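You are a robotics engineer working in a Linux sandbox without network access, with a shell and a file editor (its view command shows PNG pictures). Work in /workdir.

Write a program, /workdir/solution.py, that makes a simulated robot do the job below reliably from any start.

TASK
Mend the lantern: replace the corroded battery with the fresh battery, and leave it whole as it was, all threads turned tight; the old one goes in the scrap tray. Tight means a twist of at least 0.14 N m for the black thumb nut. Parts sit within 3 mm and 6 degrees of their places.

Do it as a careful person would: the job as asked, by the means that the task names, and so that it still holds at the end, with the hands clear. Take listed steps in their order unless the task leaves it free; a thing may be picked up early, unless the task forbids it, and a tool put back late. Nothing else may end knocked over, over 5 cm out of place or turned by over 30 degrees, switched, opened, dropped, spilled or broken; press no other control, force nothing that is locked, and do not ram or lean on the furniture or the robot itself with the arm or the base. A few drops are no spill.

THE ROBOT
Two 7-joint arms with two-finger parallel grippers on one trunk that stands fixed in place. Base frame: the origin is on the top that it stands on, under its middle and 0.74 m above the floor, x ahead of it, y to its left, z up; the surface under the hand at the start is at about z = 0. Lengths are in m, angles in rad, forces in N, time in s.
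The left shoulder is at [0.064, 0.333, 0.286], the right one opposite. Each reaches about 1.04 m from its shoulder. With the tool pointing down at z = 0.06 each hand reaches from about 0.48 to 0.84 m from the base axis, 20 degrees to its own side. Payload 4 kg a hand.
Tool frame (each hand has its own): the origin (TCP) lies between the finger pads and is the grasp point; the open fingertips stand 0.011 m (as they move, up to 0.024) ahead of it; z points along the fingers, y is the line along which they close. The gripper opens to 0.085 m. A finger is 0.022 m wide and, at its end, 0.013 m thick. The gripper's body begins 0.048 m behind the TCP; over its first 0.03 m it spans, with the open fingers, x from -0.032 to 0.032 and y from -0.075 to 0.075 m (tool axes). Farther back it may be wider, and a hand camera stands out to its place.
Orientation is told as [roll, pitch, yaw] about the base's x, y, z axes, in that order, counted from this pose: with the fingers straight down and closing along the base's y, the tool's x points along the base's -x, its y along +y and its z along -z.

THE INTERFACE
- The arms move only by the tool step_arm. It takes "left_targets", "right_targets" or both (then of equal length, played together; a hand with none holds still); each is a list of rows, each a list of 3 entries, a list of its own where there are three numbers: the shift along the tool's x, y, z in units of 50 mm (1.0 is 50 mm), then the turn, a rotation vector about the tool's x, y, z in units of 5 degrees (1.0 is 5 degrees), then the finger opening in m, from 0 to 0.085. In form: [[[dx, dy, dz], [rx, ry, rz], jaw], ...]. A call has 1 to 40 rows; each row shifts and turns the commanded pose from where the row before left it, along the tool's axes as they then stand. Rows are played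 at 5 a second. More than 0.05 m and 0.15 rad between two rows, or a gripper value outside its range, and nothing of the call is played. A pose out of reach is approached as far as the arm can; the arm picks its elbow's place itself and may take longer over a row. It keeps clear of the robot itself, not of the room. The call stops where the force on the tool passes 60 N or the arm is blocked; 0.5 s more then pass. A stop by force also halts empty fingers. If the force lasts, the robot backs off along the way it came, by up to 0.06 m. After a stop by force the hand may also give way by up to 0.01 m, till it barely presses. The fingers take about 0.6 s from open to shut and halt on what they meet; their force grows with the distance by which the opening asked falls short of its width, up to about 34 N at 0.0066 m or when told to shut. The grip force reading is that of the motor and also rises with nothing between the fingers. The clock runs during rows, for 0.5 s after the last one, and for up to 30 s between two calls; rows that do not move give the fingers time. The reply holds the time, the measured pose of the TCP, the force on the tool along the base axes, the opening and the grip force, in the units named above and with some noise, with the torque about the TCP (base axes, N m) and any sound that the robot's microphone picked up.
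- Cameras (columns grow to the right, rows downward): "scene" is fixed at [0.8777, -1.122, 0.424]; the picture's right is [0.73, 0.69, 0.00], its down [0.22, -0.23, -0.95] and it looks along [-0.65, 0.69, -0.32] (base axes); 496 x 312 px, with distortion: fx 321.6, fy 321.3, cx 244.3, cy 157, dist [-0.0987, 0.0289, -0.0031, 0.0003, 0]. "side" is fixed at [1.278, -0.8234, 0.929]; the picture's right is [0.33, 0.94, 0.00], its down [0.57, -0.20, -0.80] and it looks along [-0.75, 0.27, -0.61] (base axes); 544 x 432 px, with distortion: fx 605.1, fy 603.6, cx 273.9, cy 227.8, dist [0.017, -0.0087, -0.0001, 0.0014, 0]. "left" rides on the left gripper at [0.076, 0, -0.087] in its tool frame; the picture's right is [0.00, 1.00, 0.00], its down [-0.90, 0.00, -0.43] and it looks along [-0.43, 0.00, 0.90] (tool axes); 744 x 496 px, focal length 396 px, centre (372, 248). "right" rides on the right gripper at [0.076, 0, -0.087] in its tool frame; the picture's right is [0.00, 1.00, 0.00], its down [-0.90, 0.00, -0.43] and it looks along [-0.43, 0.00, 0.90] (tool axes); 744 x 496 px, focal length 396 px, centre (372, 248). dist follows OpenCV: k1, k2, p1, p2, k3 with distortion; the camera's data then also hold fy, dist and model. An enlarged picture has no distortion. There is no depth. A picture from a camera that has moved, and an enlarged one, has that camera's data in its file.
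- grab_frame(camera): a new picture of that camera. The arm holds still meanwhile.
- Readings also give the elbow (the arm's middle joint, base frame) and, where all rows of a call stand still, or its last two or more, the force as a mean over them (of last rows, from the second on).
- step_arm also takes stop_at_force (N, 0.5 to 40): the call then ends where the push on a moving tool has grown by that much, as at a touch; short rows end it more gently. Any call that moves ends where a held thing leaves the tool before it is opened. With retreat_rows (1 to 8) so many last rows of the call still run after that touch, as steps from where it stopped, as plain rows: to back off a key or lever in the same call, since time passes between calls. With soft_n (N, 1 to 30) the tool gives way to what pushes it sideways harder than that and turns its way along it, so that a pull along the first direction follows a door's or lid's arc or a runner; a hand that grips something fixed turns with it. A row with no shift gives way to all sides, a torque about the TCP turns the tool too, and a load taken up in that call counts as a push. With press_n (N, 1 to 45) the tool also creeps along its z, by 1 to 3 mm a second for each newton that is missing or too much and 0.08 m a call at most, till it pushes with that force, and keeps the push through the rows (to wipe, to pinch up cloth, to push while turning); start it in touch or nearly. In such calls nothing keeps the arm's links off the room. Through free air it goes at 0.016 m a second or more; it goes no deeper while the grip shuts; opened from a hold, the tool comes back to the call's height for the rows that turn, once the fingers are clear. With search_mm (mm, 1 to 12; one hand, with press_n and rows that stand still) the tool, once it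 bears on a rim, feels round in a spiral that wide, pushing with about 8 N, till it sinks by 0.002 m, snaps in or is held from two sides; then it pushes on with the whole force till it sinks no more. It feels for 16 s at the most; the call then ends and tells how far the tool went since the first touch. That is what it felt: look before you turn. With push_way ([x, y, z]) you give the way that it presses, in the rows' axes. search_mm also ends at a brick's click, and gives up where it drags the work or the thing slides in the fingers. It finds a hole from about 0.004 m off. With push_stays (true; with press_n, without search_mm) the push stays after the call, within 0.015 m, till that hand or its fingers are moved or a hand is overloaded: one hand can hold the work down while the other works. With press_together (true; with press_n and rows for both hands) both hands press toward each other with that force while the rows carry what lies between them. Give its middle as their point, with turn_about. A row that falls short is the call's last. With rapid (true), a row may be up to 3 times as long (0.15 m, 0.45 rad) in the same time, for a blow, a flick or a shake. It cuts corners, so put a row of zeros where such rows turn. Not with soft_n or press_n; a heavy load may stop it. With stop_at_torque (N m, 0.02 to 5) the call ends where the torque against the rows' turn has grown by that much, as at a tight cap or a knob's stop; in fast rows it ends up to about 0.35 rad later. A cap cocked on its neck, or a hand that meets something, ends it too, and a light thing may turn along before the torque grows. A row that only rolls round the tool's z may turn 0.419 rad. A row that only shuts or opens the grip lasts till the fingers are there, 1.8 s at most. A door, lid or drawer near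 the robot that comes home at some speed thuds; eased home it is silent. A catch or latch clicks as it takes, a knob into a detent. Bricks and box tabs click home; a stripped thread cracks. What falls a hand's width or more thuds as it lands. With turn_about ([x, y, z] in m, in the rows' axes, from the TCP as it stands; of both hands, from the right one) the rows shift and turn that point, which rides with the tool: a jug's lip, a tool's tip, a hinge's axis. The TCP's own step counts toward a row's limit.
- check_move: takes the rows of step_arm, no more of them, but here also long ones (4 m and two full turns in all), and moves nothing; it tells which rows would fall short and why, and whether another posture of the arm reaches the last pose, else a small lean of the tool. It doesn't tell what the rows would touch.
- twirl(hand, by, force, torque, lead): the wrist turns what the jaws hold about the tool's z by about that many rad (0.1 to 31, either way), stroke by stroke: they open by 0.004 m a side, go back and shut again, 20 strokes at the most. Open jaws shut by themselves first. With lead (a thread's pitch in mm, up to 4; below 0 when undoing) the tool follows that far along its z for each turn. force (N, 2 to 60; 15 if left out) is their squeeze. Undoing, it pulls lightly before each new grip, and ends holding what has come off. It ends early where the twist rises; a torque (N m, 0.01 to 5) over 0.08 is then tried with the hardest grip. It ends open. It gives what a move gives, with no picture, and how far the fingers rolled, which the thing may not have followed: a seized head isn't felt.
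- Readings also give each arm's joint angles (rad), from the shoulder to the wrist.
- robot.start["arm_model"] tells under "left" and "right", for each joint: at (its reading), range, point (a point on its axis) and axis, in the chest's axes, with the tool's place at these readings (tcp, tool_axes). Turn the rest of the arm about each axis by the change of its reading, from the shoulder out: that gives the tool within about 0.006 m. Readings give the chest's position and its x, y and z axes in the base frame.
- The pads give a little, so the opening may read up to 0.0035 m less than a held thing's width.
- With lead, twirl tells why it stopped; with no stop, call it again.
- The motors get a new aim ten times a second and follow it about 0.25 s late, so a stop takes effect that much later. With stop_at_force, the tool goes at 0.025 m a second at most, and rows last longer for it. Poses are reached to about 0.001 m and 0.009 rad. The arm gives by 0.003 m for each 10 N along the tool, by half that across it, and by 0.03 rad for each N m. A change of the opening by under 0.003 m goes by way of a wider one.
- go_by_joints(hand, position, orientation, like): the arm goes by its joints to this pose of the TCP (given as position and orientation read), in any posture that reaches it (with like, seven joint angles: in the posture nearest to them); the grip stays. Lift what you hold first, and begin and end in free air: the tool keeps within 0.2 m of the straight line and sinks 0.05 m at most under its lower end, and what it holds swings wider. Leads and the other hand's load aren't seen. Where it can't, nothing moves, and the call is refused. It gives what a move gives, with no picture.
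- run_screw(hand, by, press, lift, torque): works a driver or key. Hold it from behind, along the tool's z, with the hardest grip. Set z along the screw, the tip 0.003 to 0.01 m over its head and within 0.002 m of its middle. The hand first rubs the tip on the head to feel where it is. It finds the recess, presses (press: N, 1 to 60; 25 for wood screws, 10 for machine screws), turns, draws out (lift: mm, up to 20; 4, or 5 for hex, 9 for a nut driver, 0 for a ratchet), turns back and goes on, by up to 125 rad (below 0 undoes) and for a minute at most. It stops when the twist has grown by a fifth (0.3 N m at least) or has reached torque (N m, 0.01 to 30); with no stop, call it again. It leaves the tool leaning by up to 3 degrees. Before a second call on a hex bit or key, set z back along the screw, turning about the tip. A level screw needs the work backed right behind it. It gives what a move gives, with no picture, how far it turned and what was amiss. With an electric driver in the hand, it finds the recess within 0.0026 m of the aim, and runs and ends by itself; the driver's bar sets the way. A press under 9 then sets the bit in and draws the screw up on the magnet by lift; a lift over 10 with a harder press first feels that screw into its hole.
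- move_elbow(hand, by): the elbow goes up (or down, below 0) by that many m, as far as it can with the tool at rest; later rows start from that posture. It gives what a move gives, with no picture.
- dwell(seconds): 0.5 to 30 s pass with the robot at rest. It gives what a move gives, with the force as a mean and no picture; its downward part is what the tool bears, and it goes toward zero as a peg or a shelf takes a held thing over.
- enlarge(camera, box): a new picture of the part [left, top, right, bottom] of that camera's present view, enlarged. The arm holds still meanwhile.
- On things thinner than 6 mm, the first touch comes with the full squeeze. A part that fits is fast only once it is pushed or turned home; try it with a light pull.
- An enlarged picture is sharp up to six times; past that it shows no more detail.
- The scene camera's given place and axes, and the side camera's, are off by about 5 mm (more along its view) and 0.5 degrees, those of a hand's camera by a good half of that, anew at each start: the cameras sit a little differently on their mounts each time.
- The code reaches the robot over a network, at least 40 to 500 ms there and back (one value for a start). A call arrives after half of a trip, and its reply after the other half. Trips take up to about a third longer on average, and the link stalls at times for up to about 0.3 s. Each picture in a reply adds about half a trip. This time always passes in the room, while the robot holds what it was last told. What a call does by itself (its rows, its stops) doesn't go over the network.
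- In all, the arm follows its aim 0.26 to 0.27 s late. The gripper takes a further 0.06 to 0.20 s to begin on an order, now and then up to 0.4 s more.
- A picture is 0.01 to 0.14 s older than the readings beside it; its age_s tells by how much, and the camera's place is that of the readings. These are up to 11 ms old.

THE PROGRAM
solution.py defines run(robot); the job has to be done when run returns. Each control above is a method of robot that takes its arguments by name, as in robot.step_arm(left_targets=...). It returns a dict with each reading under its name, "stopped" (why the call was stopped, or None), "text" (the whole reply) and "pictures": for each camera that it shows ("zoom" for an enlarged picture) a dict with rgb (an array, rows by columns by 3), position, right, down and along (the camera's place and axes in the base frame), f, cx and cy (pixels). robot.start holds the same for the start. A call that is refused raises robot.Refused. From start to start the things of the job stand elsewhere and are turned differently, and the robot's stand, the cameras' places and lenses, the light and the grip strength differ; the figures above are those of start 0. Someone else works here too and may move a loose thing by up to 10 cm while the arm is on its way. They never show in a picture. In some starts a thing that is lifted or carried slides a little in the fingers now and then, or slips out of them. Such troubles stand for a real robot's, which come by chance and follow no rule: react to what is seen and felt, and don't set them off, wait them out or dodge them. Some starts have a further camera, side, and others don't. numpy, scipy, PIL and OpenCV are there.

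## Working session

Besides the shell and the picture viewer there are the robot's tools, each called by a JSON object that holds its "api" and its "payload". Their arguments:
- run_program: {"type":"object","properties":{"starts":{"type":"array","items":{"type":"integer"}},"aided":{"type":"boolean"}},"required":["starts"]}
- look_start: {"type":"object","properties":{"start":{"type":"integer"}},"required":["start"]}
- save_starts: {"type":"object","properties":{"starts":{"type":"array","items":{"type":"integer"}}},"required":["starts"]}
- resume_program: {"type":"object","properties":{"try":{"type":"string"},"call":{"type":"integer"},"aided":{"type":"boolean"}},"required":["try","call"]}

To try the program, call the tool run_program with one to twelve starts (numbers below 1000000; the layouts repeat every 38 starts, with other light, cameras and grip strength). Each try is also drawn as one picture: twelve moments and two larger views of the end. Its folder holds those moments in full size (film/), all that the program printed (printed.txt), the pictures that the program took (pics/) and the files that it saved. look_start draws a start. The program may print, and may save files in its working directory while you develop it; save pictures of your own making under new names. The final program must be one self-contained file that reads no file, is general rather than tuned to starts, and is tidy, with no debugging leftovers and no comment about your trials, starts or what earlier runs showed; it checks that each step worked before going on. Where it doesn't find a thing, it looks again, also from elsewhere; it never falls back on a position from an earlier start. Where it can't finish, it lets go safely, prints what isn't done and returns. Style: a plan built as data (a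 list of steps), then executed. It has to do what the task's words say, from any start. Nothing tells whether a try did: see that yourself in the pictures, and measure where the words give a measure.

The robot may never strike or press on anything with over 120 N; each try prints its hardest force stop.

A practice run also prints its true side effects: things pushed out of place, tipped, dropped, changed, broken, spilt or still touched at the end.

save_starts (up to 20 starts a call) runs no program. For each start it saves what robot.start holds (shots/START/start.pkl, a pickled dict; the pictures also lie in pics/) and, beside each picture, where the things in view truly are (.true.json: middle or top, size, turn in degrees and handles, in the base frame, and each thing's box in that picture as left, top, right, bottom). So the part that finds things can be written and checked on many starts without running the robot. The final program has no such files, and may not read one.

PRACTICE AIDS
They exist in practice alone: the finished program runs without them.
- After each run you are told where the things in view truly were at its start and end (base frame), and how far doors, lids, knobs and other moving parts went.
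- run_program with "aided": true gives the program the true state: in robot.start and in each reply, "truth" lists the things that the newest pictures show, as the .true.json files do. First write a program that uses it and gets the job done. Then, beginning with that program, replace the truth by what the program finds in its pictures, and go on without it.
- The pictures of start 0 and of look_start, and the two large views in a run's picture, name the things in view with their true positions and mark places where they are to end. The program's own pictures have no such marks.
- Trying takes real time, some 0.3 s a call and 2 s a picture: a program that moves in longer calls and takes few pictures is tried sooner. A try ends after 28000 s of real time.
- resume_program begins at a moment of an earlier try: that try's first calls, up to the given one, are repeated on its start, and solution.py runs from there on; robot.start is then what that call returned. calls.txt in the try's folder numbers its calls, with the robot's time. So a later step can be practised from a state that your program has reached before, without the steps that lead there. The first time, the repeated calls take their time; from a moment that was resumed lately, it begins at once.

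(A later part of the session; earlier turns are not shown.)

```bash
cd /workdir; cat src/c_vision.py
```

```text
# ---------------------------------------------------------------- finding things in pictures

FLAT = np.array([0.03, 0.03, 1e-5, 1e-5, 1e-5, 0.5])
IN_HAND = np.array([0.001, 0.0003, 0.003, 0.005, 0.05, 0.05])
ROUND_IN_HAND = np.array([0.0005, 0.0003, 0.003, 1e-4, 1e-4, 1e-4])
MOUNT_PLAY = np.array([0.003, 0.003, 0.004, 0.006, 0.006, 0.006])


def tone(rgb, colour):
    """A value that is higher on a thing of that colour than beside it, by about 1 at a clear edge."""
    r, g, b = np.moveaxis(np.log(rgb + np.float32(10)), -1, 0)
    if colour == "red":
        return ramp(r - g, 0.4, 0.8)
    if colour == "blue":
        return ramp(b - r, 0.25, 0.6)
    if colour == "green":
        return ramp(g - r, 0.2, 0.5)
    if colour == "yellow":
        return ramp(g - b, 0.45, 0.9) * ramp(r - g, 0.75, 0.55) * ramp(r - g, -0.1, 0.05)
    if colour == "paper":
        return 4 * g + 8 * np.clip(r - b, -0.3, 0.3)
    if colour == "dark":
        return 2 * np.maximum(4.9 - np.maximum(np.maximum(r, g), b), 0) * ramp(np.abs(r - b), 0.7, 0.25)
    return np.minimum(np.minimum(r, g), b) * {"light": 5, "any": 4, "glint": 12, "shade": -12}[colour]


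def contrast(inside, outside, colour):
    step = np.nan_to_num(inside - outside)
    return np.clip(np.abs(step) if colour == "any" else step, -0.5, 1)


class View:
    """One picture, with the hand that took it blanked out."""

    def __init__(self, picture, mount=None, fingers=(), arms=()):
        self.rgb, self.arms = picture["rgb"], list(arms)
        self.trued, self.mount = mount is not None, np.eye(4) if mount is None else mount
        self.given = np.eye(4)
        self.given[:3] = np.column_stack([picture[key] for key in ("right", "down", "along", "position")])
        self.focal = picture["f"], picture.get("fy", picture["f"])
        self.centre = picture["cx"], picture["cy"]
        self.distortion = picture.get("dist")
        blank = np.zeros(self.rgb.shape[:2], np.uint8)
        for block in fingers:
            pixels = self.project(block.grid(0.01))
            pixels = pixels[pixels[:, 0] > -1e4].astype(np.int32)
            if len(pixels) > 2:
                cv2.fillConvexPoly(blank, cv2.convexHull(pixels), 1)
        self.blank = cv2.dilate(blank, np.ones((13, 13), np.uint8)) > 0

    @property
    def pose(self):
        return self.given @ self.mount

    @property
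    def eye(self):
        return self.pose[:3, 3]

    def project(self, points):
        local = carry(inverse(self.pose), points)
        depth = np.maximum(local[..., 2], 1e-3)
        x, y, valid = local[..., 0] / depth, local[..., 1] / depth, depth > 0.02
        if self.distortion is not None:
            k1, k2, p1, p2, k3 = self.distortion
            r2 = x * x + y * y
            k = 1 + r2 * (k1 + r2 * (k2 + r2 * k3))
            x, y = x * k + 2 * p1 * x * y + p2 * (r2 + 2 * x * x), y * k + p1 * (r2 + 2 * y * y) + 2 * p2 * x * y
            valid &= r2 < 1.6
        pixels = np.stack([x * self.focal[0] + self.centre[0] - 0.5, y * self.focal[1] + self.centre[1] - 0.5], -1)
        return np.where(valid[..., None], pixels, -1e4)

    def read(self, image, pixels):
        """The image's values at these pixels; not a number outside it or on the hand."""
        column, row = np.moveaxis(np.rint(pixels).astype(np.int32), -1, 0)
        inside = (column >= 0) & (column < image.shape[1]) & (row >= 0) & (row < image.shape[0])
        column, row = column * inside, row * inside
        return np.where(inside & ~self.blank[row, column], image[row, column], np.nan)

    def shows(self, points, blocks=()):
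        """Which of these points are in the picture with nothing in front of them."""
        towards = self.eye - points
        lifted = points + 0.003 * towards / np.linalg.norm(towards, axis=1)[:, None]
        return ((self.read(self.blank, self.project(points)) == 0)
                & ~hidden(list(blocks) + self.arms, self.eye, lifted, 0.0005))


def outline(block, eye, count):
    """The block's outline as seen from an eye (or from many): points and outward directions in the block's axes."""
    points, outward = block.ring(count)
    top, foot = points + block.half[2] * UP, points - block.half[2] * UP - block.taper * outward
    facing = ((eye[..., None, :] - top) * (2 * block.half[2] * outward - block.taper * UP)).sum(-1) > 0
    return np.where(facing[..., None], foot, top), outward


def edges(view, block, cover, reach):
    """Where the picture has edges near the block's outline.

    Gives points of the outline, how far off the edge is (pixels; not a number if there is none) and how many pixels
    it comes nearer for each metre that the point moves.
    """
    size = block.half[:2].sum() * view.focal[0] / np.linalg.norm(view.eye - block.pose[:3, 3])
    points, outward = outline(block, block.local(view.eye), int(np.clip(size / 2, 12, 72)))
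    points, outward = carry(block.pose, points), outward @ block.pose[:3, :3].T
    shown = view.shows(points, [other for other in cover if block.distance(other.pose[:3, 3]) > 0])
    points, outward = points[shown], outward[shown]
    if not len(points):
        return points, np.zeros(0), points
    pixels = view.project(points)
    slope = np.stack([view.project(points + 1e-5 * axis) - pixels for axis in np.eye(3)], -1) / 1e-5
    along = np.einsum("nij,nj->ni", slope, np.cross(outward, block.pose[:3, 2]))
    normal = np.c_[-along[:, 1], along[:, 0]] / np.linalg.norm(along, axis=1)[:, None]
    normal *= np.sign(np.einsum("ni,nij,nj->n", normal, slope, outward))[:, None]
    steps = np.arange(-reach - 3, reach + 4)
    line = (pixels[:, None] + steps[:, None] * normal[:, None]).astype(np.float32)
    beside = (along / np.linalg.norm(along, axis=1)[:, None])[:, None].astype(np.float32)
    rgb = np.mean([cv2.remap(view.rgb, line + side * beside, None, cv2.INTER_LINEAR, borderMode=cv2.BORDER_REPLICATE)
                   for side in (-1, 0, 1)], 0)
    value = tone(rgb, block.colour) + view.read(view.blank, line)
    inside, outside = value[:, 1:-5] + value[:, 2:-4], value[:, 4:-2] + value[:, 5:-1]
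    strength = contrast(inside / 2, outside / 2, block.colour)
    sharpness = np.linalg.norm(rgb[:, 2:-4] - rgb[:, 4:-2], axis=2)
    merit = (strength + 0.2 * sharpness / (sharpness.max(1)[:, None] + 1)) * (1 - 0.4 * np.abs(steps[3:-3]) / reach)
    best, each = merit.argmax(1), np.arange(len(points))
    window = rgb[each[:, None], best[:, None] + np.arange(7)]
    within, without = window[:, :2].mean(1), window[:, 5:].mean(1)
    share = np.einsum("nkc,nc->nk", window[:, 1:6] - without[:, None], within - without)
    share = np.clip(share / (((within - without) ** 2).sum(1)[:, None] + 1), 0, 1)
    off = np.where(strength[each, best] > 0.3, steps[best + 3] - 2.5 + share.sum(1), np.nan)
    return points, off, np.einsum("ni,nij->nj", normal, slope)


def leverage(pose, points, pull):
    """How the pixel offsets answer to a small shift and turn of a frame that carries the points."""
    local = pull @ pose[:3, :3]
    return np.c_[local, np.cross(carry(inverse(pose), points), local)]


class Match:
    """A model fitted to the edges in some views, starting from a guess that is off by about `play`.

    If the camera that took the views has not been trued up, its mount is fitted as well.
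    """

    def __init__(self, blocks, guess, views, cover, play=FLAT, reaches=(14, 8, 4, 3)):
        views, loose = [copy.copy(view) for view in views], not views[0].trued
        self.pose, self.mount = guess, views[0].mount
        for reach in reaches:
            placed = [block.placed(self.pose) for block in blocks]
            rows, offs = [np.zeros((0, 12))], [np.zeros(0)]
            for view, block in itertools.product(views, placed):
                if block.colour:
                    points, off, pull = edges(view, block, placed + cover, reach)
                    rows.append(np.c_[leverage(self.pose, points, pull), -leverage(view.pose, points, pull) * loose])
                    offs.append(off)
            rows, offs = np.vstack(rows), np.concatenate(offs)
            self.shown = len(offs)
            rows, offs = rows[np.isfinite(offs)], offs[np.isfinite(offs)]
            stiffness = 1 / np.r_[play, MOUNT_PLAY] ** 2
            drift = np.r_[untwist(inverse(guess) @ self.pose), untwist(self.mount) * loose]
            change = np.zeros(12)
            for width in np.array([1, 0.5, 0.3, 0.2]) * reach:
                weights = 1 / (1 + ((offs - rows @ change) / width) ** 2) ** 2
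                firmness = rows.T * weights @ rows + np.diag(stiffness)
                change = np.linalg.solve(firmness, rows.T @ (weights * offs) - stiffness * drift)
            self.pose, self.mount = self.pose @ twist(change[:6]), self.mount @ twist(change[6:])
            for view in views:
                view.mount = view.mount @ twist(change[6:])
        self.hits = int((np.abs(offs - rows @ change) < 1.5).sum())
        self.share = self.hits / max(self.shown, 1)
        self.worth = self.hits * self.share
        self.doubt = np.sqrt(np.diag(np.linalg.inv(firmness[:6, :6])))

    @property
    def good(self):
        return self.share > 0.5 and self.hits >= 10 and self.doubt[:2].max() < 0.002

    @property
    def absent(self):
        """The views show the place, but not the thing."""
        return self.shown >= 20 and self.share < 0.35


def main_block(blocks):
    return max(blocks, key=lambda b: (b.colour not in (None, "paper"), round(b.half[0] * b.half[1], 5), b.pose[2, 3]))


def candidates(blocks, views, places, grain, count=5):
    """The poses, upright at some of these places, in which the model's main outline matches the views best."""
    block = main_block(blocks)
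    span = 2 * PI if block.pose[2, 2] < 0.9 else PI
    turns = 1 if block.corner >= block.half[:2].max() else int(span * np.hypot(*block.half[:2]) / grain) + 1
    images = [cv2.blur(tone(view.rgb, block.colour), (3, 3)) for view in views]

    def score(yaw, spots, points):
        turned, total = block.placed(frame(yaw=yaw)), np.zeros(len(spots))
        for view, image in zip(views, images):
            edge, outward = outline(turned, turned.local(view.eye - spots), points)
            inside, outside = (view.read(image, view.project(carry(turned.pose, edge + side * grain * outward)
                                                             + spots[:, None])) for side in (-0.8, 0.8))
            total += contrast(inside, outside, block.colour).mean(1)
        return total

    found = []
    for yaw in np.arange(turns) * span / turns:
        spots = places[np.argsort(-score(yaw, places, 10))[:max(60, len(places) // 30)]]
        found += zip(-score(yaw, spots, 48), spots.tolist(), [yaw] * len(spots))
    poses = []
    for _, spot, yaw in sorted(found)[:1500]:
        if len(poses) < count and all(np.linalg.norm(pose[:3, 3] - spot) > 2.5 * grain
                                      or abs(np.sin(heading(pose) - yaw)) > 0.4 for pose in poses):
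            poses.append(frame(spot, yaw))
    return poses


def lattice(middle, reach, spacing):
    line = np.arange(-reach, reach + 1e-6, spacing)
    return np.array([(x, y, 0) for x in line for y in line]) + middle
```

```bash
cd /workdir; cat src/d_body.py src/e_scene.py
```

```text
# ---------------------------------------------------------------- the robot's own body

DOWN = np.diag([-1.0, 1.0, -1.0, 1.0])
WRIST = 0.31
OPEN = 0.085
GIVE = 0.0003
POST = [disc(0.09, 0, 0.09), box(0.19, 0.07, 0.07, 0.125, x=-0.018), rod((0, 0, 0.1), (-0.175, 0, 0.8), 0.022),
        box(0.14, 0.15, 0.75, 0.88, x=-0.14)]


def finger_tip(jaw):
    """How far the finger tips stand ahead of the tool's origin."""
    return np.sqrt(0.0575 ** 2 - (jaw / 2 - 0.0055) ** 2) - 0.033


def fingers(jaw):
    tip = finger_tip(jaw)
    return [part for side in (-1, 1) for part in (
        box(0.022, 0.013, tip - 0.04, tip, y=side * (jaw / 2 + 0.0065)),
        box(0.027, 0.022, tip - 0.05, tip - 0.026, y=side * (jaw / 2 + 0.011)),
        box(0.038, 0.036, tip - 0.07, tip - 0.042, y=side * (jaw / 2 + 0.018)),
        box(0.038, 0.075, -0.095, -0.05, y=side * 0.0375))]


@lru_cache(None)
def hand_balls(jaw):
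    body = [box(0.064, 0.064, -0.17, -0.075), box(0.025, 0.03, -0.12, -0.08, x=-0.043),
            box(0.06, 0.026, -0.12, -0.083, x=0.068), box(0.045, 0.096, -0.165, -0.135, x=0.058)]
    return as_balls(fingers(jaw) + body)


class Chain:
    """The joints of one arm, from robot.start["arm_model"]."""

    def __init__(self, model, chest):
        self.rest, self.range = np.array(model["at"]), np.array(model["range"])
        self.points = carry(chest, model["point"])
        self.axes = np.array(model["axis"]) @ chest[:3, :3].T
        self.axes /= np.linalg.norm(self.axes, axis=1)[:, None]
        self.screws = np.zeros((7, 4, 4))
        self.screws[:, :3, :3] = np.cross(np.eye(3), self.axes[:, None])
        self.screws[:, :3, 3] = np.cross(self.points, self.axes)
        self.tool = frame(carry(chest, model["tcp"]))
        self.tool[:3, :3] = chest[:3, :3] @ np.array(model["tool_axes"]).T
        self.shoulder = np.r_[self.points[0, :2], self.points[1, 2]]
        self.sense = np.sign(self.axes[0, 2])

    def forward(self, joints):
        """The tool's pose, and a point and the direction of each joint's axis."""
        angles = (joints - self.rest)[:, None, None]
        turns = np.eye(4) + np.sin(angles) * self.screws + (1 - np.cos(angles)) * (self.screws @ self.screws)
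        poses = np.array(list(itertools.accumulate(turns, np.matmul)))
        points, axes = (np.einsum("nij,nj->ni", poses[:, :3, :3], each) for each in (self.points, self.axes))
        return poses[-1] @ self.tool, points + poses[:, :3, 3], axes

    def span(self, pose):
        """The distance from shoulder to wrist."""
        return np.linalg.norm(pose[:3, 3] - WRIST * pose[:3, 2] - self.shoulder)

    def bearing(self, point):
        return np.arctan2(point[1] - self.shoulder[1], point[0] - self.shoulder[0])

    def radius(self, point):
        return np.hypot(*(point - self.shoulder)[:2])

    def upright(self, point, roll=0.0):
        """The tool pointing down at a point, rolled by so much from the middle of its wrist's range."""
        return frame(point, self.bearing(point) + PI + roll) @ DOWN

    def around(self, bearing, radius, height):
        return np.r_[self.shoulder[:2] + radius * np.array([np.cos(bearing), np.sin(bearing)]), height]

    def solve(self, pose):
        """Joint angles, with the elbow straight up, that put the tool there; None if there are none."""
        if not 0.252 < self.span(pose) < 0.705:
            return None
        bearing = self.bearing(pose[:3, 3] - WRIST * pose[:3, 2])
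        roll = wrap(heading(pose) - bearing)
        joints = np.array([self.sense * bearing, 0.2, 0, 1.7, 0, 1.24, self.sense * roll])
        for _ in range(25):
            tool, points, axes = self.forward(joints)
            error = np.r_[pose[:3, 3] - tool[:3, 3], cv2.Rodrigues(pose[:3, :3] @ tool[:3, :3].T)[0].ravel()]
            if np.abs(error).max() < 5e-4:
                joints = wrap(joints)
                usable = ((joints > self.range[:, 0]) & (joints < self.range[:, 1])).all() and abs(joints[6]) < 2.6
                return joints if usable else None
            slope = np.vstack([np.cross(axes, tool[:3, 3] - points).T, axes.T]) * [1, 1, 0, 1, 1, 1, 1]
            change = slope.T @ np.linalg.solve(slope @ slope.T + 1e-5 * np.eye(6), error)
            joints = joints + change * min(1, 0.5 / np.abs(change).max())
        return None

    def links(self, joints):
        """The tool's pose, and the moving links as a line through shoulder, elbow, wrist and hand."""
        tool, points, _ = self.forward(joints)
        return tool, np.array([self.shoulder, points[3], points[5], carry(tool, (0, 0, -0.17))])

    def column(self):
        return [disc(0.094, 0, 0.2, *self.shoulder[:2]), disc(0.125, 0.2, 0.34, *self.shoulder[:2])]


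class Trouble(Exception):
    """Something did not go as planned. The step may be tried again."""


class Arm:
    """Moves one arm and keeps its readings."""

    base = None

    def __init__(self, robot, side):
        self.robot, self.side = robot, side
        chest = frame(robot.start["chest position"])
        chest[:3, :3] = np.transpose(robot.start["chest axes"])
        self.chain = Chain(robot.start["arm_model"][side], chest)
        self.note(robot.start)
        self.jaw = min(self.width, OPEN)
        self.lens = inverse(self.pose) @ View(robot.start["pictures"][side]).given
        self.mount, self.view, self.home, self.sector = None, None, self.joints, (-PI, PI)

    def note(self, reply):
        roll, pitch, yaw = reply[f"{self.side}_orientation"]
        self.pose = frame(reply[f"{self.side}_position"], yaw, pitch, roll) @ DOWN
        self.joints = np.array(reply[f"{self.side}_joint angles"])
        self.width, self.squeeze = reply[f"{self.side}_grip_width"], reply[f"{self.side}_finger_force"]
        self.force = np.array(reply.get(f"{self.side}_mean force", reply[f"{self.side}_contact_force"]))
        return bool(reply["stopped"])

    @property
    def rolled(self):
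        """How far the hand is rolled from the middle of its wrist's range."""
        return self.joints[6] * self.chain.sense

    def holds(self, width):
        return abs(self.width - width) < 0.003 and self.squeeze > 10

    def solids(self, joints):
        """Upper arm, forearm, wrist and hand."""
        tool, line = self.chain.links(joints)
        return ([rod(start, end, 0.055) for start, end in zip(line, line[1:])]
                + [rod(line[-1], carry(tool, (0, 0, 0.02)), 0.09)])

    def balls(self, joints, hand):
        """The arm as balls, from the middle of the upper arm on; the hand's balls are given in the tool's frame."""
        tool, line = self.chain.links(joints)
        stations = np.column_stack([np.interp(np.arange(0.5, 3, 0.15), range(4), axis) for axis in line.T])
        return np.vstack([np.c_[stations, np.full(len(stations), 0.05)], moved_balls(tool, hand)])

    def row(self, shift=(0, 0, 0), turn=(0, 0, 0)):
        return [(np.array(shift) / 0.05).tolist(), (np.degrees(turn) / 5).tolist(), float(self.jaw)]

    def still(self, count=1):
        return [self.row()] * count

    def rise(self, height):
        return [self.row(shift=height * self.pose[2, :3])]

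    def relax(self):
        """The row that takes the push or pull off the tool."""
        return self.rise(GIVE * self.force[2])

    def roll(self, angle, step=0.4):
        """Rows that turn the hand, anticlockwise as seen from above."""
        count = int(np.ceil(abs(angle) / step))
        return [self.row(turn=(0, 0, -angle / count))] * count

    def play(self, rows, **options):
        """Plays rows; tells whether the call was stopped early."""
        return self.note(self.robot.step_arm(**{f"{self.side}_targets": rows}, **options))

    def grip(self, jaw):
        self.jaw = jaw
        self.play(self.still(2))

    def line(self, goal, step=0.02, **options):
        distance, angle = apart(self.pose, goal)
        count = int(min(max(distance / step, angle / 0.07), 38)) + 1
        poses = [between(self.pose, goal, k / count) for k in range(count + 1)]
        rows = [self.row(*np.split(untwist(inverse(one) @ other), 2)) for one, other in zip(poses, poses[1:])]
        return self.play(rows + self.still(), **options)

    def go(self, goal, **options):
        """Goes straight to a pose, and expects to meet nothing."""
        if self.line(goal, **options) or apart(self.pose, goal)[0] > 0.01:
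            raise Trouble("the hand was stopped on its way")

    def settle(self, goal, within=0.0005):
        """Goes to a pose, and again till the hand is this near to it sideways: each move lands a little off."""
        for _ in range(10):
            x, y, z = self.pose[:3, 3] - goal[:3, 3]
            if np.hypot(x, y) < within and abs(z) < within + 0.001 and apart(self.pose, goal)[1] < 0.009:
                return
            self.line(goal, 0.005, stop_at_force=6)

    def press(self, depth, force=3):
        """Creeps straight down, without the scatter of a move, till it sinks no more or has gone this far."""
        lowest, before = self.pose[2, 3] - depth, np.inf
        while lowest < self.pose[2, 3] < before - 0.002:
            before = self.pose[2, 3]
            self.play(self.still(10), press_n=force, push_way=(-self.pose[2, :3]).tolist())

    def feel_round(self):
        """Presses down and feels in a spiral for a way in."""
        self.play(self.still(2), press_n=5, search_mm=4, push_way=(-self.pose[2, :3]).tolist())

    def touch(self, depth, force=3):
        """Goes slowly down by this much at most; tells whether something was met."""
        return self.line(shifted(self.pose, -depth * UP), 0.002, stop_at_force=force)

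    def swing(self, pose, joints):
        orientation = Rotation.from_matrix((pose @ DOWN)[:3, :3]).as_euler("xyz")
        if self.note(self.robot.go_by_joints(hand=self.side, position=pose[:3, 3].tolist(),
                                             orientation=orientation.tolist(), like=joints.tolist())):
            raise Trouble("the arm was stopped on its way")


# ---------------------------------------------------------------- what is where

BOTH_WAYS = (0, PI)
ALL_ROUND = np.arange(8) * PI / 4


def grips(height, yaws, offset=0.0, leans=(0.0,)):
    """Tool poses in a thing's frame that put the finger pads at this height; offset and lean are away from the camera."""
    return [frame((0, 0, height), yaw) @ frame((offset, 0, 0)) @ DOWN @ frame(pitch=-lean) @ frame((0, 0, -0.012))
            for lean in leans for yaw in yaws]


class Thing:
    """A rigid thing, with its frame under its middle. It rests on its base: the table (None), a thing or an arm.

    In the batteries, x points to the contacts. A part has a seat in the lantern, and must be aligned with that
    from `mouth` above it. `grips` suit the lantern; `spare_grips` are for the open table.
    """

    def __init__(self, name, blocks, grain, width=None, opening=None, grips=(), spare_grips=(), seat=None, mouth=0.0, weight=0.0):
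        self.name, self.blocks, self.grain, self.weight = name, blocks, grain, weight
        self.width, self.opening, self.grips, self.spare_grips = width, opening, list(grips), list(spare_grips)
        self.seat, self.mouth = seat, mouth
        self.round = blocks in (NUT, GLOBE)
        self.base = self.place = self.gripped = None

    @property
    def pose(self):
        return self.place if self.base is None else self.base.pose @ self.place

    @property
    def bearers(self):
        """This thing, what it rests on, what that rests on, and so on."""
        chain = [self]
        while chain[-1].base is not None:
            chain.append(chain[-1].base)
        return chain

    @property
    def known(self):
        return self.bearers[-1].pose is not None

    @property
    def held(self):
        return isinstance(self.base, Arm)

    def rest(self, base, pose):
        self.base, self.place = base, pose if base is None else inverse(base.pose) @ pose


class Scene:
    """The things on the table, and the eyes to keep track of them."""

    def __init__(self, robot):
        self.robot = robot
        self.arms = [Arm(robot, side) for side in ("left", "right")]
        battery = dict(width=0.047, opening=0.056, grips=grips(0.042, BOTH_WAYS, leans=(0.1,)), seat=frame((-0.001, 0, 0.005)),
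                       spare_grips=grips(0.031, BOTH_WAYS, leans=(-0.3, 0.4, -0.55, 0.6, -0.75, 0.75)), mouth=0.048, weight=4.5)
        nut = dict(width=0.0215, opening=0.034, grips=grips(0.015, ALL_ROUND), mouth=0.012)
        self.things = {thing.name: thing for thing in (
            Thing("lantern", LANTERN, 0.012, 0.0135, 0.04, grips(0.171, BOTH_WAYS), weight=10),
            Thing("tray", TRAY, 0.012),
            Thing("leaflet", LEAFLET, 0.011),
            Thing("fresh battery", FRESH, 0.009, **battery),
            Thing("corroded battery", CORRODED, 0.007, **battery),
            Thing("bar", BAR, 0.005, 0.016, 0.026, grips(0.0145, BOTH_WAYS, offset=0.028),
                  seat=frame((-0.0315, 0, 0.052), PI / 2), mouth=0.021),
            Thing("deck", DECK, 0.01, 0.024, 0.044, grips(0.05, BOTH_WAYS), seat=frame((0, 0, 0.068)), mouth=0.096, weight=1),
            Thing("globe", GLOBE, 0.004, 0.058, 0.078, grips(0.051, BOTH_WAYS), seat=frame((0, 0, 0.072)), mouth=0.012),
            Thing("hood", HOOD, 0.012, 0.0135, 0.04, grips(0.034, BOTH_WAYS), seat=frame((0, 0, 0.137)), mouth=0.018, weight=1),
            Thing("first nut", NUT, 0.004, seat=frame((STUD, 0, 0.152)), **nut),
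            Thing("second nut", NUT, 0.004, seat=frame((-STUD, 0, 0.152)), **nut))}
        self.lantern, self.tray = self.things["lantern"], self.things["tray"]
        for thing in self.things.values():
            if thing.seat is not None and thing.name != "fresh battery":
                thing.base, thing.place = self.lantern, thing.seat
        self.stand = POST + [block for arm in self.arms for block in arm.chain.column()]
        self.table = None

    def other(self, arm):
        return self.arms[arm is self.arms[0]]

    def riders(self, base):
        return [thing for thing in self.things.values() if thing.base is base]

    def model(self, thing):
        """The blocks of a thing and of all that rides on it, in its frame."""
        return thing.blocks + [block.placed(rider.place) for rider in self.riders(thing) for block in rider.blocks]

    def load(self, arm):
        """The blocks of what a hand holds, in the tool's frame."""
        return [block.placed(thing.place) for thing in self.riders(arm) for block in self.model(thing)]

    def solids(self, *but):
        """The blocks of all known things, but these and what they bear."""
        return [block.placed(thing.pose) for thing in self.things.values()
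                if thing.known and not any(bearer in but for bearer in thing.bearers) for block in thing.blocks]

    def on_table(self, points, margin):
        return (np.abs(carry(inverse(self.table), points)[..., :2]) < TABLE[0].half[:2] - margin).all(-1)

    def robot_blocks(self, seeing=None):
        """The robot itself as it stands, without the hand that is looking."""
        return self.stand + [block for arm in self.arms for block in arm.solids(arm.joints)[:3 if arm is seeing else 4]]

    def view(self, arm, picture=None):
        picture = picture or self.robot.grab_frame(camera=arm.side)["pictures"][arm.side]
        arm.view = View(picture, arm.mount, [block.placed(arm.pose) for block in fingers(arm.width)],
                        self.robot_blocks(arm))
        return arm.view

    def find_table(self, views):
        """Fits the table top, with its y axis toward the green wall."""
        feet = np.array([arm.chain.shoulder * (1, 1, 0) for arm in self.arms])
        guesses = [guess for guess in candidates(TABLE, views, lattice(np.zeros(3), 0.6, 0.03), 0.035, 16)
                   if TABLE[0].placed(guess).distance(feet).max() < 0.001]
        if not guesses:
            raise Trouble("the table's edges are not to be seen")
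        pose = max((Match(TABLE, guess, views, self.solids(), reaches=(20, 10, 6)) for guess in guesses[:5]),
                   key=lambda match: match.hits).pose
        beyond = np.array([(x, y, 0) for x in np.linspace(-1, 1, 40) for y in (0.4, 0.45, 0.5)])
        self.table = max((pose, pose @ frame(yaw=PI)), key=lambda turned: sum(
            np.nansum(view.read(tone(view.rgb, "green"), view.project(carry(turned, beyond)))) for view in views))

    def search(self, thing, views, middle, reach):
        """The best match for a thing that stands upright on the table somewhere round that point, or None."""
        model, cover = self.model(thing), self.solids(thing)
        places = lattice(middle * (1, 1, 0), reach, thing.grain)
        places = places[self.on_table(places, -0.02)]
        if reach > 0.3:
            places = places[views[-1].shows(places + main_block(model).bounds[1, 2] * UP, cover)]
        if not len(places):
            return None
        matches = [Match(model, guess @ frame(yaw=turn), views, cover)
                   for guess in candidates(model, views, places, thing.grain) for turn in BOTH_WAYS]
        matches = [match for match in matches if match.good
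                   and clearance(cover + self.stand, moved_balls(match.pose, as_balls(model))) > -0.006]
        former = thing.pose if thing.known else np.eye(4)
        return max(matches, key=lambda match: match.worth + match.pose[:2, 0] @ former[:2, 0], default=None)

    def sight(self, thing, views, sure=0.8):
        """Brings a thing's pose up to date if these views show it; gives the match."""
        if thing.base is not None:
            match = self.sight(thing.base, views, 0.6)
            if not match.good:
                return match
        match = Match(self.model(thing), thing.pose, views, self.solids(thing))
        if thing.base is None and not (match.good and match.share > sure):
            other = self.search(thing, views, thing.pose[:3, 3], 0.15)
            if other and (not match.good or other.worth > 1.1 * match.worth):
                match = other
        if match.good:
            thing.rest(thing.base, match.pose)
        return match

    def confirm(self, thing, view):
        """Makes sure that a thing stands where it was seen last, as far as this view tells."""
        match = Match(self.model(thing), thing.pose, [view], self.solids(thing))
        if match.absent or match.good and apart(match.pose, thing.pose)[0] > 0.004 + 2 * match.doubt[:2].max():
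            raise Trouble(f"the {thing.name} has moved")

    def sight_held(self, thing):
        """Brings a thing's pose in the hand up to date: it may have slid down in the fingers."""
        arm = thing.base
        view, model, best = self.view(arm), self.model(thing), None
        for slide in (0, 0.006, 0.012, 0.018):
            match = Match(model, shifted(arm.pose @ thing.gripped, -slide * UP), [view], [],
                          ROUND_IN_HAND if thing.round else IN_HAND, reaches=(14, 8, 4, 3))
            if best is None or match.worth > 1.15 * best.worth:
                best = match
            if best.share > 0.85:
                break
        if best.good:
            thing.rest(arm, best.pose)
        return best
```

```bash
cd /workdir; cat src/f_planner.py
```

```text
# ---------------------------------------------------------------- where the arms can go

MARGIN = 0.02
FLOOR = box(4, 4, -0.1, 0.06)
UNEXPLORED = box(4, 4, -0.1, 0.28)
SWEEP = 2.1
ROOMINESS = [(0.0, 0.035, 0.8), (0.15, 0.022, 1.2), (0.5, 0.013, 3.0)]


def hover(tool, base):
    """The pose over a grip from which the hand, and what it holds, can move sideways."""
    return at_height(tool, max(tool[2, 3] + 0.1, 0.25 if base is not None and base.name == "lantern" else 0.15))


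class Planner:
    """Works out postures, routes, viewpoints, grips and free places. It moves nothing."""

    def __init__(self, scene):
        self.scene, self.refused, self.worker = scene, [], None
        self.ground = UNEXPLORED

    def obstacles(self, arm, *but, now=False):
        """What an arm must keep clear of, with the other arm at its home, or as it stands now."""
        scene, idle = self.scene, self.scene.other(arm)
        return (scene.solids(arm, *but) + scene.stand + [WALL.placed(scene.table)]
                + idle.solids(idle.joints if now else idle.home))

    def hand(self, arm):
        balls = hand_balls(round(arm.width, 2))
        return np.vstack([balls, as_balls(self.scene.load(arm))]) if self.scene.riders(arm) else balls

    def posture(self, arm, pose):
        for side, other in self.refused:
            distance, angle = apart(pose, other)
            if side == arm.side and distance < 0.015 and angle < 0.1:
                return None
        within = arm.sector[0] < arm.chain.bearing(pose[:3, 3]) < arm.sector[1]
        return arm.chain.solve(pose) if within else None

    def effort(self, arm, poses, hand, blocks, margin=0.004):
        """How awkward the worst of these poses is: 0 for easy, about 1 near a limit, infinity if it can't be taken."""
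        worst = 0.0
        for pose in poses:
            joints = self.posture(arm, pose)
            gap = -1 if joints is None else clearance(blocks, arm.balls(joints, hand))
            if gap < margin:
                return np.inf
            span = arm.chain.span(pose)
            worst = max(worst, 0.05 * abs(joints[6]) + ramp(abs(joints[6]), 2.15, 2.6) + ramp(span, 0.285, 0.252)
                        + ramp(span, 0.64, 0.705) + ramp(gap, margin + 0.02, margin))
        return worst

    def route(self, arm, goal, now=False):
        """Poses and joint angles by way of which an arm can swing to a pose; None if there is no way."""
        chain, hand = arm.chain, self.hand(arm)
        blocks = self.obstacles(arm, now=now) + [self.ground]
        poses = [arm.pose, goal]
        for end in (arm.pose, goal):
            poses += [at_height(end, z) for z in (0.22, 0.32, 0.42) if z > end[2, 3] + 0.02]
            poses += [chain.upright(chain.around(chain.bearing(end[:3, 3]), radius, z), np.clip(roll, -1.5, 1.5))
                      for radius, z in ((0.21, 0.4), (0.33, 0.42), (0.48, 0.42))
                      for roll in [wrap(heading(end) - chain.bearing(end[:3, 3]))]]
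        joints = [arm.joints] + [self.posture(arm, pose) for pose in poses[1:]]
        room = {node: gaps(blocks, arm.balls(angles, hand)) for node, angles in enumerate(joints) if angles is not None}
        nodes = [node for node in room if node < 2 or room[node].min() > MARGIN]

        def time(one, other):
            return np.abs(joints[one] - joints[other]).max() * 3 + (one != other)

        def free(one, other):
            need = np.minimum(np.minimum(room[one], room[other]), MARGIN) - 0.004
            return all((gaps(blocks, arm.balls(angles, hand)) > need).all()
                       for angles in np.linspace(joints[one], joints[other], int(5 * time(one, other)) + 3)[1:-1])

        queue, reached = [(0, 0, [0])] if 1 in nodes else [], set()
        while queue:
            _, spent, path = heapq.heappop(queue)
            last = path[-1]
            if last in reached or (last and not free(path[-2], last)):
                continue
            if last == 1:
                legs = [angles for one, other in zip(path, path[1:]) for angles in np.linspace(
                    joints[one], joints[other], int(abs(joints[one][0] - joints[other][0]) / 1.2) + 2)[1:]]
                return [(chain.forward(angles)[0], angles) for angles in legs[:-1]] + [(goal, joints[1])]
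            reached.add(last)
            for node in set(nodes) - reached:
                heapq.heappush(queue, (spent + time(last, node) + time(node, 1), spent + time(last, node), path + [node]))
        return None

    def allot(self, arm):
        """Sets how far an arm can swing round, and its home: drawn in, as far from the other arm as the wall allows."""
        chain, blocks = arm.chain, self.scene.stand + [WALL.placed(self.scene.table)]
        postures = {bearing: chain.solve(chain.upright(chain.around(bearing, 0.21, 0.4)))
                    for bearing in np.arange(-3, 3.01, 0.1)}
        runs = [list(run) for free, run in itertools.groupby(postures, key=lambda bearing: clearance(
            blocks, arm.balls(postures[bearing], hand_balls(OPEN))) > MARGIN + 0.01) if free]
        if runs:
            run = min(runs, key=lambda run: np.abs(run - chain.bearing(arm.pose[:3, 3])).min())
            arm.sector = run[0] - 0.3, run[-1] + 0.3
            outward = np.sign(chain.shoulder[1]) * PI / 2
            bearing = min(run[1:-1] or run, key=lambda each: abs(each - outward))
            stretched = chain.solve(chain.upright(chain.around(bearing, 0.38, 0.4)))
            roomy = abs(bearing - outward) < 0.3 and clearance(blocks, arm.balls(stretched, hand_balls(OPEN))) > 0.06
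            arm.home = stretched if roomy else postures[bearing]

    def vantages(self, arm, poses, points, cost):
        """The poses that an arm can take, with the share of these points that each shows; the most worthwhile first."""
        scene, idle = self.scene, self.scene.other(arm)
        cover = [block for block in scene.solids(arm) + scene.stand + idle.solids(idle.home) if block.opaque]
        view, load, shares = copy.copy(arm.view), scene.load(arm), []
        view.arms = []
        for pose in poses:
            view.given = pose @ arm.lens
            shares.append(view.shows(points, cover + [block.placed(pose) for block in load]).mean())
        blocks, hand = self.obstacles(arm) + [self.ground], self.hand(arm)
        for share, pose in sorted(zip(shares, poses), key=lambda pair: cost(pair[1]) - pair[0]):
            if self.effort(arm, [pose], hand, blocks, MARGIN) < 1.5 and self.route(arm, pose):
                yield share, pose

    def overlooks(self, arm, points, views):
        """Poses high over the table that show these points, away from where those views were taken."""
        chain = arm.chain
        poses = [chain.upright(chain.around(bearing, radius, 0.41), roll) for bearing in np.arange(-2.8, 2.9, 0.4)
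                 for radius in (0.25, 0.45) for roll in (-2, -1, 0, 1, 2)]
        poses = [pose for pose in poses if self.scene.on_table(pose[:3, 3], -0.15)
                 and all(np.linalg.norm((pose @ arm.lens)[:3, 3] - view.eye) > 0.05 for view in views)]
        return self.vantages(arm, poses, points, lambda pose: 0.02 * sum(apart(arm.pose, pose)))

    def viewpoints(self, arm, thing, eyes):
        """Poses for a close look at a thing, away from where the camera has been already."""
        block = main_block([block.placed(thing.pose) for block in self.scene.model(thing)])
        top = carry(block.pose, block.ring(24)[0] + block.half[2] * UP)
        middle = at_height(thing.pose, top[:, 2].max())[:3, 3]
        poses = [arm.chain.upright(spot + rise * UP, roll) for spot in lattice(middle, 0.14, 0.07)
                 for rise in (0.12, 0.2, 0.3) for roll in (-2.1, -1.4, -0.7, 0, 0.7, 1.4, 2.1)]
        poses = [pose for pose in poses if 0.26 < arm.chain.span(pose) < 0.69
                 and all(np.linalg.norm((pose @ arm.lens)[:3, 3] - eye) > 0.15 for eye in eyes)]

        def cost(pose):
            return 2 * np.linalg.norm((pose @ arm.lens)[:3, 3] - middle) + 0.04 * apart(arm.pose, pose)[1]

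        return self.vantages(arm, sorted(poses, key=cost)[:250], top, cost)

    def access(self, arm, grip, thing, base, pose):
        """The effort for an arm to take a thing from this pose on this base, or to put it there."""
        tool = pose @ grip
        if not 0.252 < arm.chain.span(tool) < 0.705:
            return np.inf
        poses = [between(tool, hover(tool, base), share) for share in (0, 1, 0.5)]
        if thing.blocks is NUT and base is not None:
            poses += [arm.chain.upright(tool[:3, 3], roll) for roll in np.linspace(-SWEEP, SWEEP, 5)]
        skipped = (thing, base) if base is self.scene.lantern else (thing,)
        return self.effort(arm, poses, hand_balls(thing.opening), self.obstacles(arm, *skipped))

    def holds(self, thing, base):
        """The arms and grips that may serve for a thing on this base, each with a price."""
        if base is self.scene.lantern or not thing.spare_grips and thing is not self.scene.lantern:
            return [(0.0, self.worker, grip) for grip in thing.grips]
        return [(0.3 * (arm is not self.worker) + (1 + grip[2, 2]) * 4, arm, grip)
                for arm in self.scene.arms for grip in thing.grips + thing.spare_grips]

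    def options(self, thing, base, poses, holds=None):
        """The ways to get at a thing in one of these poses, as (cost, arm, grip, pose); the cheapest first."""
        ways = [(price + self.access(arm, grip, thing, base, pose), arm, grip, pose)
                for price, arm, grip in holds or self.holds(thing, base) for pose in poses]
        return sorted((way for way in ways if way[0] < np.inf), key=lambda way: way[0])

    def first_grip(self, thing, takers):
        """The arm and grip to take a thing with: one of the takers, or else one that can hand it on to them."""
        ways = self.options(thing, thing.base, [thing.pose])
        for _, arm, grip, _ in ways:
            if not takers or any(arm is taker and grip is hold for _, taker, hold in takers):
                return arm, grip
        for _, arm, grip, _ in ways[:4]:
            if self.parking(thing, arm, grip, takers) is not None:
                return arm, grip
        raise Trouble(f"no hand gets at the {thing.name}")

    def places(self, thing, spots, costs, yaws):
        """Poses at these spots in which a thing stands free on the table, with the effort that each is worth.

        Cheap and roomy ones come first.
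        """
        scene = self.scene
        foot, blocks = as_balls(scene.model(thing)), scene.solids(thing) + scene.stand
        wanted = [block.placed(each.pose) for each in (scene.lantern, scene.things["fresh battery"])
                  if each is not thing and each.base is None and thing is not scene.lantern for block in each.blocks]
        room = np.min([block.distance(spots + 0.01 * UP) for block in blocks if block.solid], 0)
        choices = [(costs[index] + penalty, index, spare, limit) for penalty, spare, limit in ROOMINESS
                   for index in np.flatnonzero(scene.on_table(spots, 0.03) & (room > spare + foot[:, 1].max()))]
        for _, index, spare, limit in sorted(choices):
            for yaw in yaws(spots[index]):
                pose = frame(spots[index], yaw)
                balls = moved_balls(pose, foot)
                if (scene.on_table(balls[:, :3], max(spare, 0.02)).all() and clearance(blocks, balls) > spare
                        and clearance(wanted, balls) > 1.6 * spare):
                    yield pose, limit

    def parking(self, thing, arm, grip, takers):
        """A free place where an arm with this grip can set a thing down, and one of the takers can get at it."""
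        spots = lattice(arm.chain.shoulder * (1, 1, 0), 0.7, 0.025)

        def off_middle(each):
            return np.abs(np.hypot(*(spots - each.chain.shoulder).T[:2]) - 0.43)

        def yaws(spot):
            return arm.chain.bearing(spot) - heading(grip) + np.array([0, 0.8, -0.8, 1.6, -1.6, 2.2, -2.2])

        strain = np.maximum(off_middle(arm), np.min([off_middle(taker) for _, taker, _ in takers], 0))
        costs = 0.5 * np.hypot(*(spots - thing.pose[:3, 3]).T[:2]) + 8 * strain ** 2
        for pose, limit in self.places(thing, spots[strain < 0.26], costs[strain < 0.26], yaws):
            if (self.access(arm, grip, thing, None, pose) < limit
                    and any(self.access(taker, hold, thing, None, pose) < limit
                            and (taker is arm or self.route(taker, hover(pose @ hold, None))) for _, taker, hold in takers)
                    and (not thing.held or self.route(arm, hover(pose @ grip, None)))):
                return pose
        return None

    def haul(self, goal, ways):
        """Of these ways to take the lantern, an arm, a grip and a height to carry it straight to a pose; or None."""
        lantern = self.scene.lantern
        for lift, (_, arm, grip, _) in itertools.product((0.012, 0.06), ways):
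            hand = np.vstack([hand_balls(0.02), moved_balls(inverse(grip), as_balls(self.scene.model(lantern)))])
            path = [shifted(between(lantern.pose, goal, share) @ grip, lift * UP) for share in np.linspace(0, 1, 9)]
            if (self.access(arm, grip, lantern, None, goal) < 3
                    and self.effort(arm, path, hand, self.obstacles(arm, lantern), 0.003) < 4):
                return arm, grip, lift
        return None

    def workable(self, arm, pose, limit):
        """Whether an arm gets at every part if the lantern stands there, whichever way round that is."""
        lantern = self.scene.lantern
        return all(any(self.access(arm, grip, part, lantern, pose @ frame(yaw=turn) @ part.seat) < limit
                       for grip in part.grips) for part in self.scene.riders(lantern) for turn in BOTH_WAYS)

    def workplace(self):
        """The arm that is to do the work, and where the lantern is to go for it (None if it can stay)."""
        lantern, choices = self.scene.lantern, []
        middle, ways = lantern.pose[:3, 3], self.options(lantern, None, [lantern.pose])
        for arm in sorted(self.scene.arms, key=lambda each: abs(each.chain.radius(middle) - 0.35)):
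            relays = 0.15 * sum(not 0.24 < arm.chain.radius(thing.pose[:3, 3]) < 0.66
                                for thing in (self.scene.tray, self.scene.things["fresh battery"]))
            if arm.chain.radius(middle) < 0.6 and self.workable(arm, lantern.pose, 0.9):
                choices.append((relays, arm, None))
                continue
            spots = np.array([spot for spot in lattice(middle, 0.5, 0.02) if 0.24 < arm.chain.radius(spot) < 0.58])
            for pose, limit in self.places(lantern, spots, np.linalg.norm(spots - middle, axis=1),
                                           lambda _: heading(lantern.pose) + np.array([0, 0.4, -0.4, 0.8, -0.8])):
                cost = relays + 0.1 + apart(lantern.pose, pose)[0]
                if cost > min([choice[0] for choice in choices] + [0.9]):
                    break
                if self.haul(pose, ways) and self.workable(arm, pose, min(limit, 1.2)):
                    choices.append((cost, arm, pose))
                    break
        if not choices:
            raise Trouble("no place was found where an arm gets at the whole lantern")
        return min(choices, key=lambda choice: choice[0])[1:]
```

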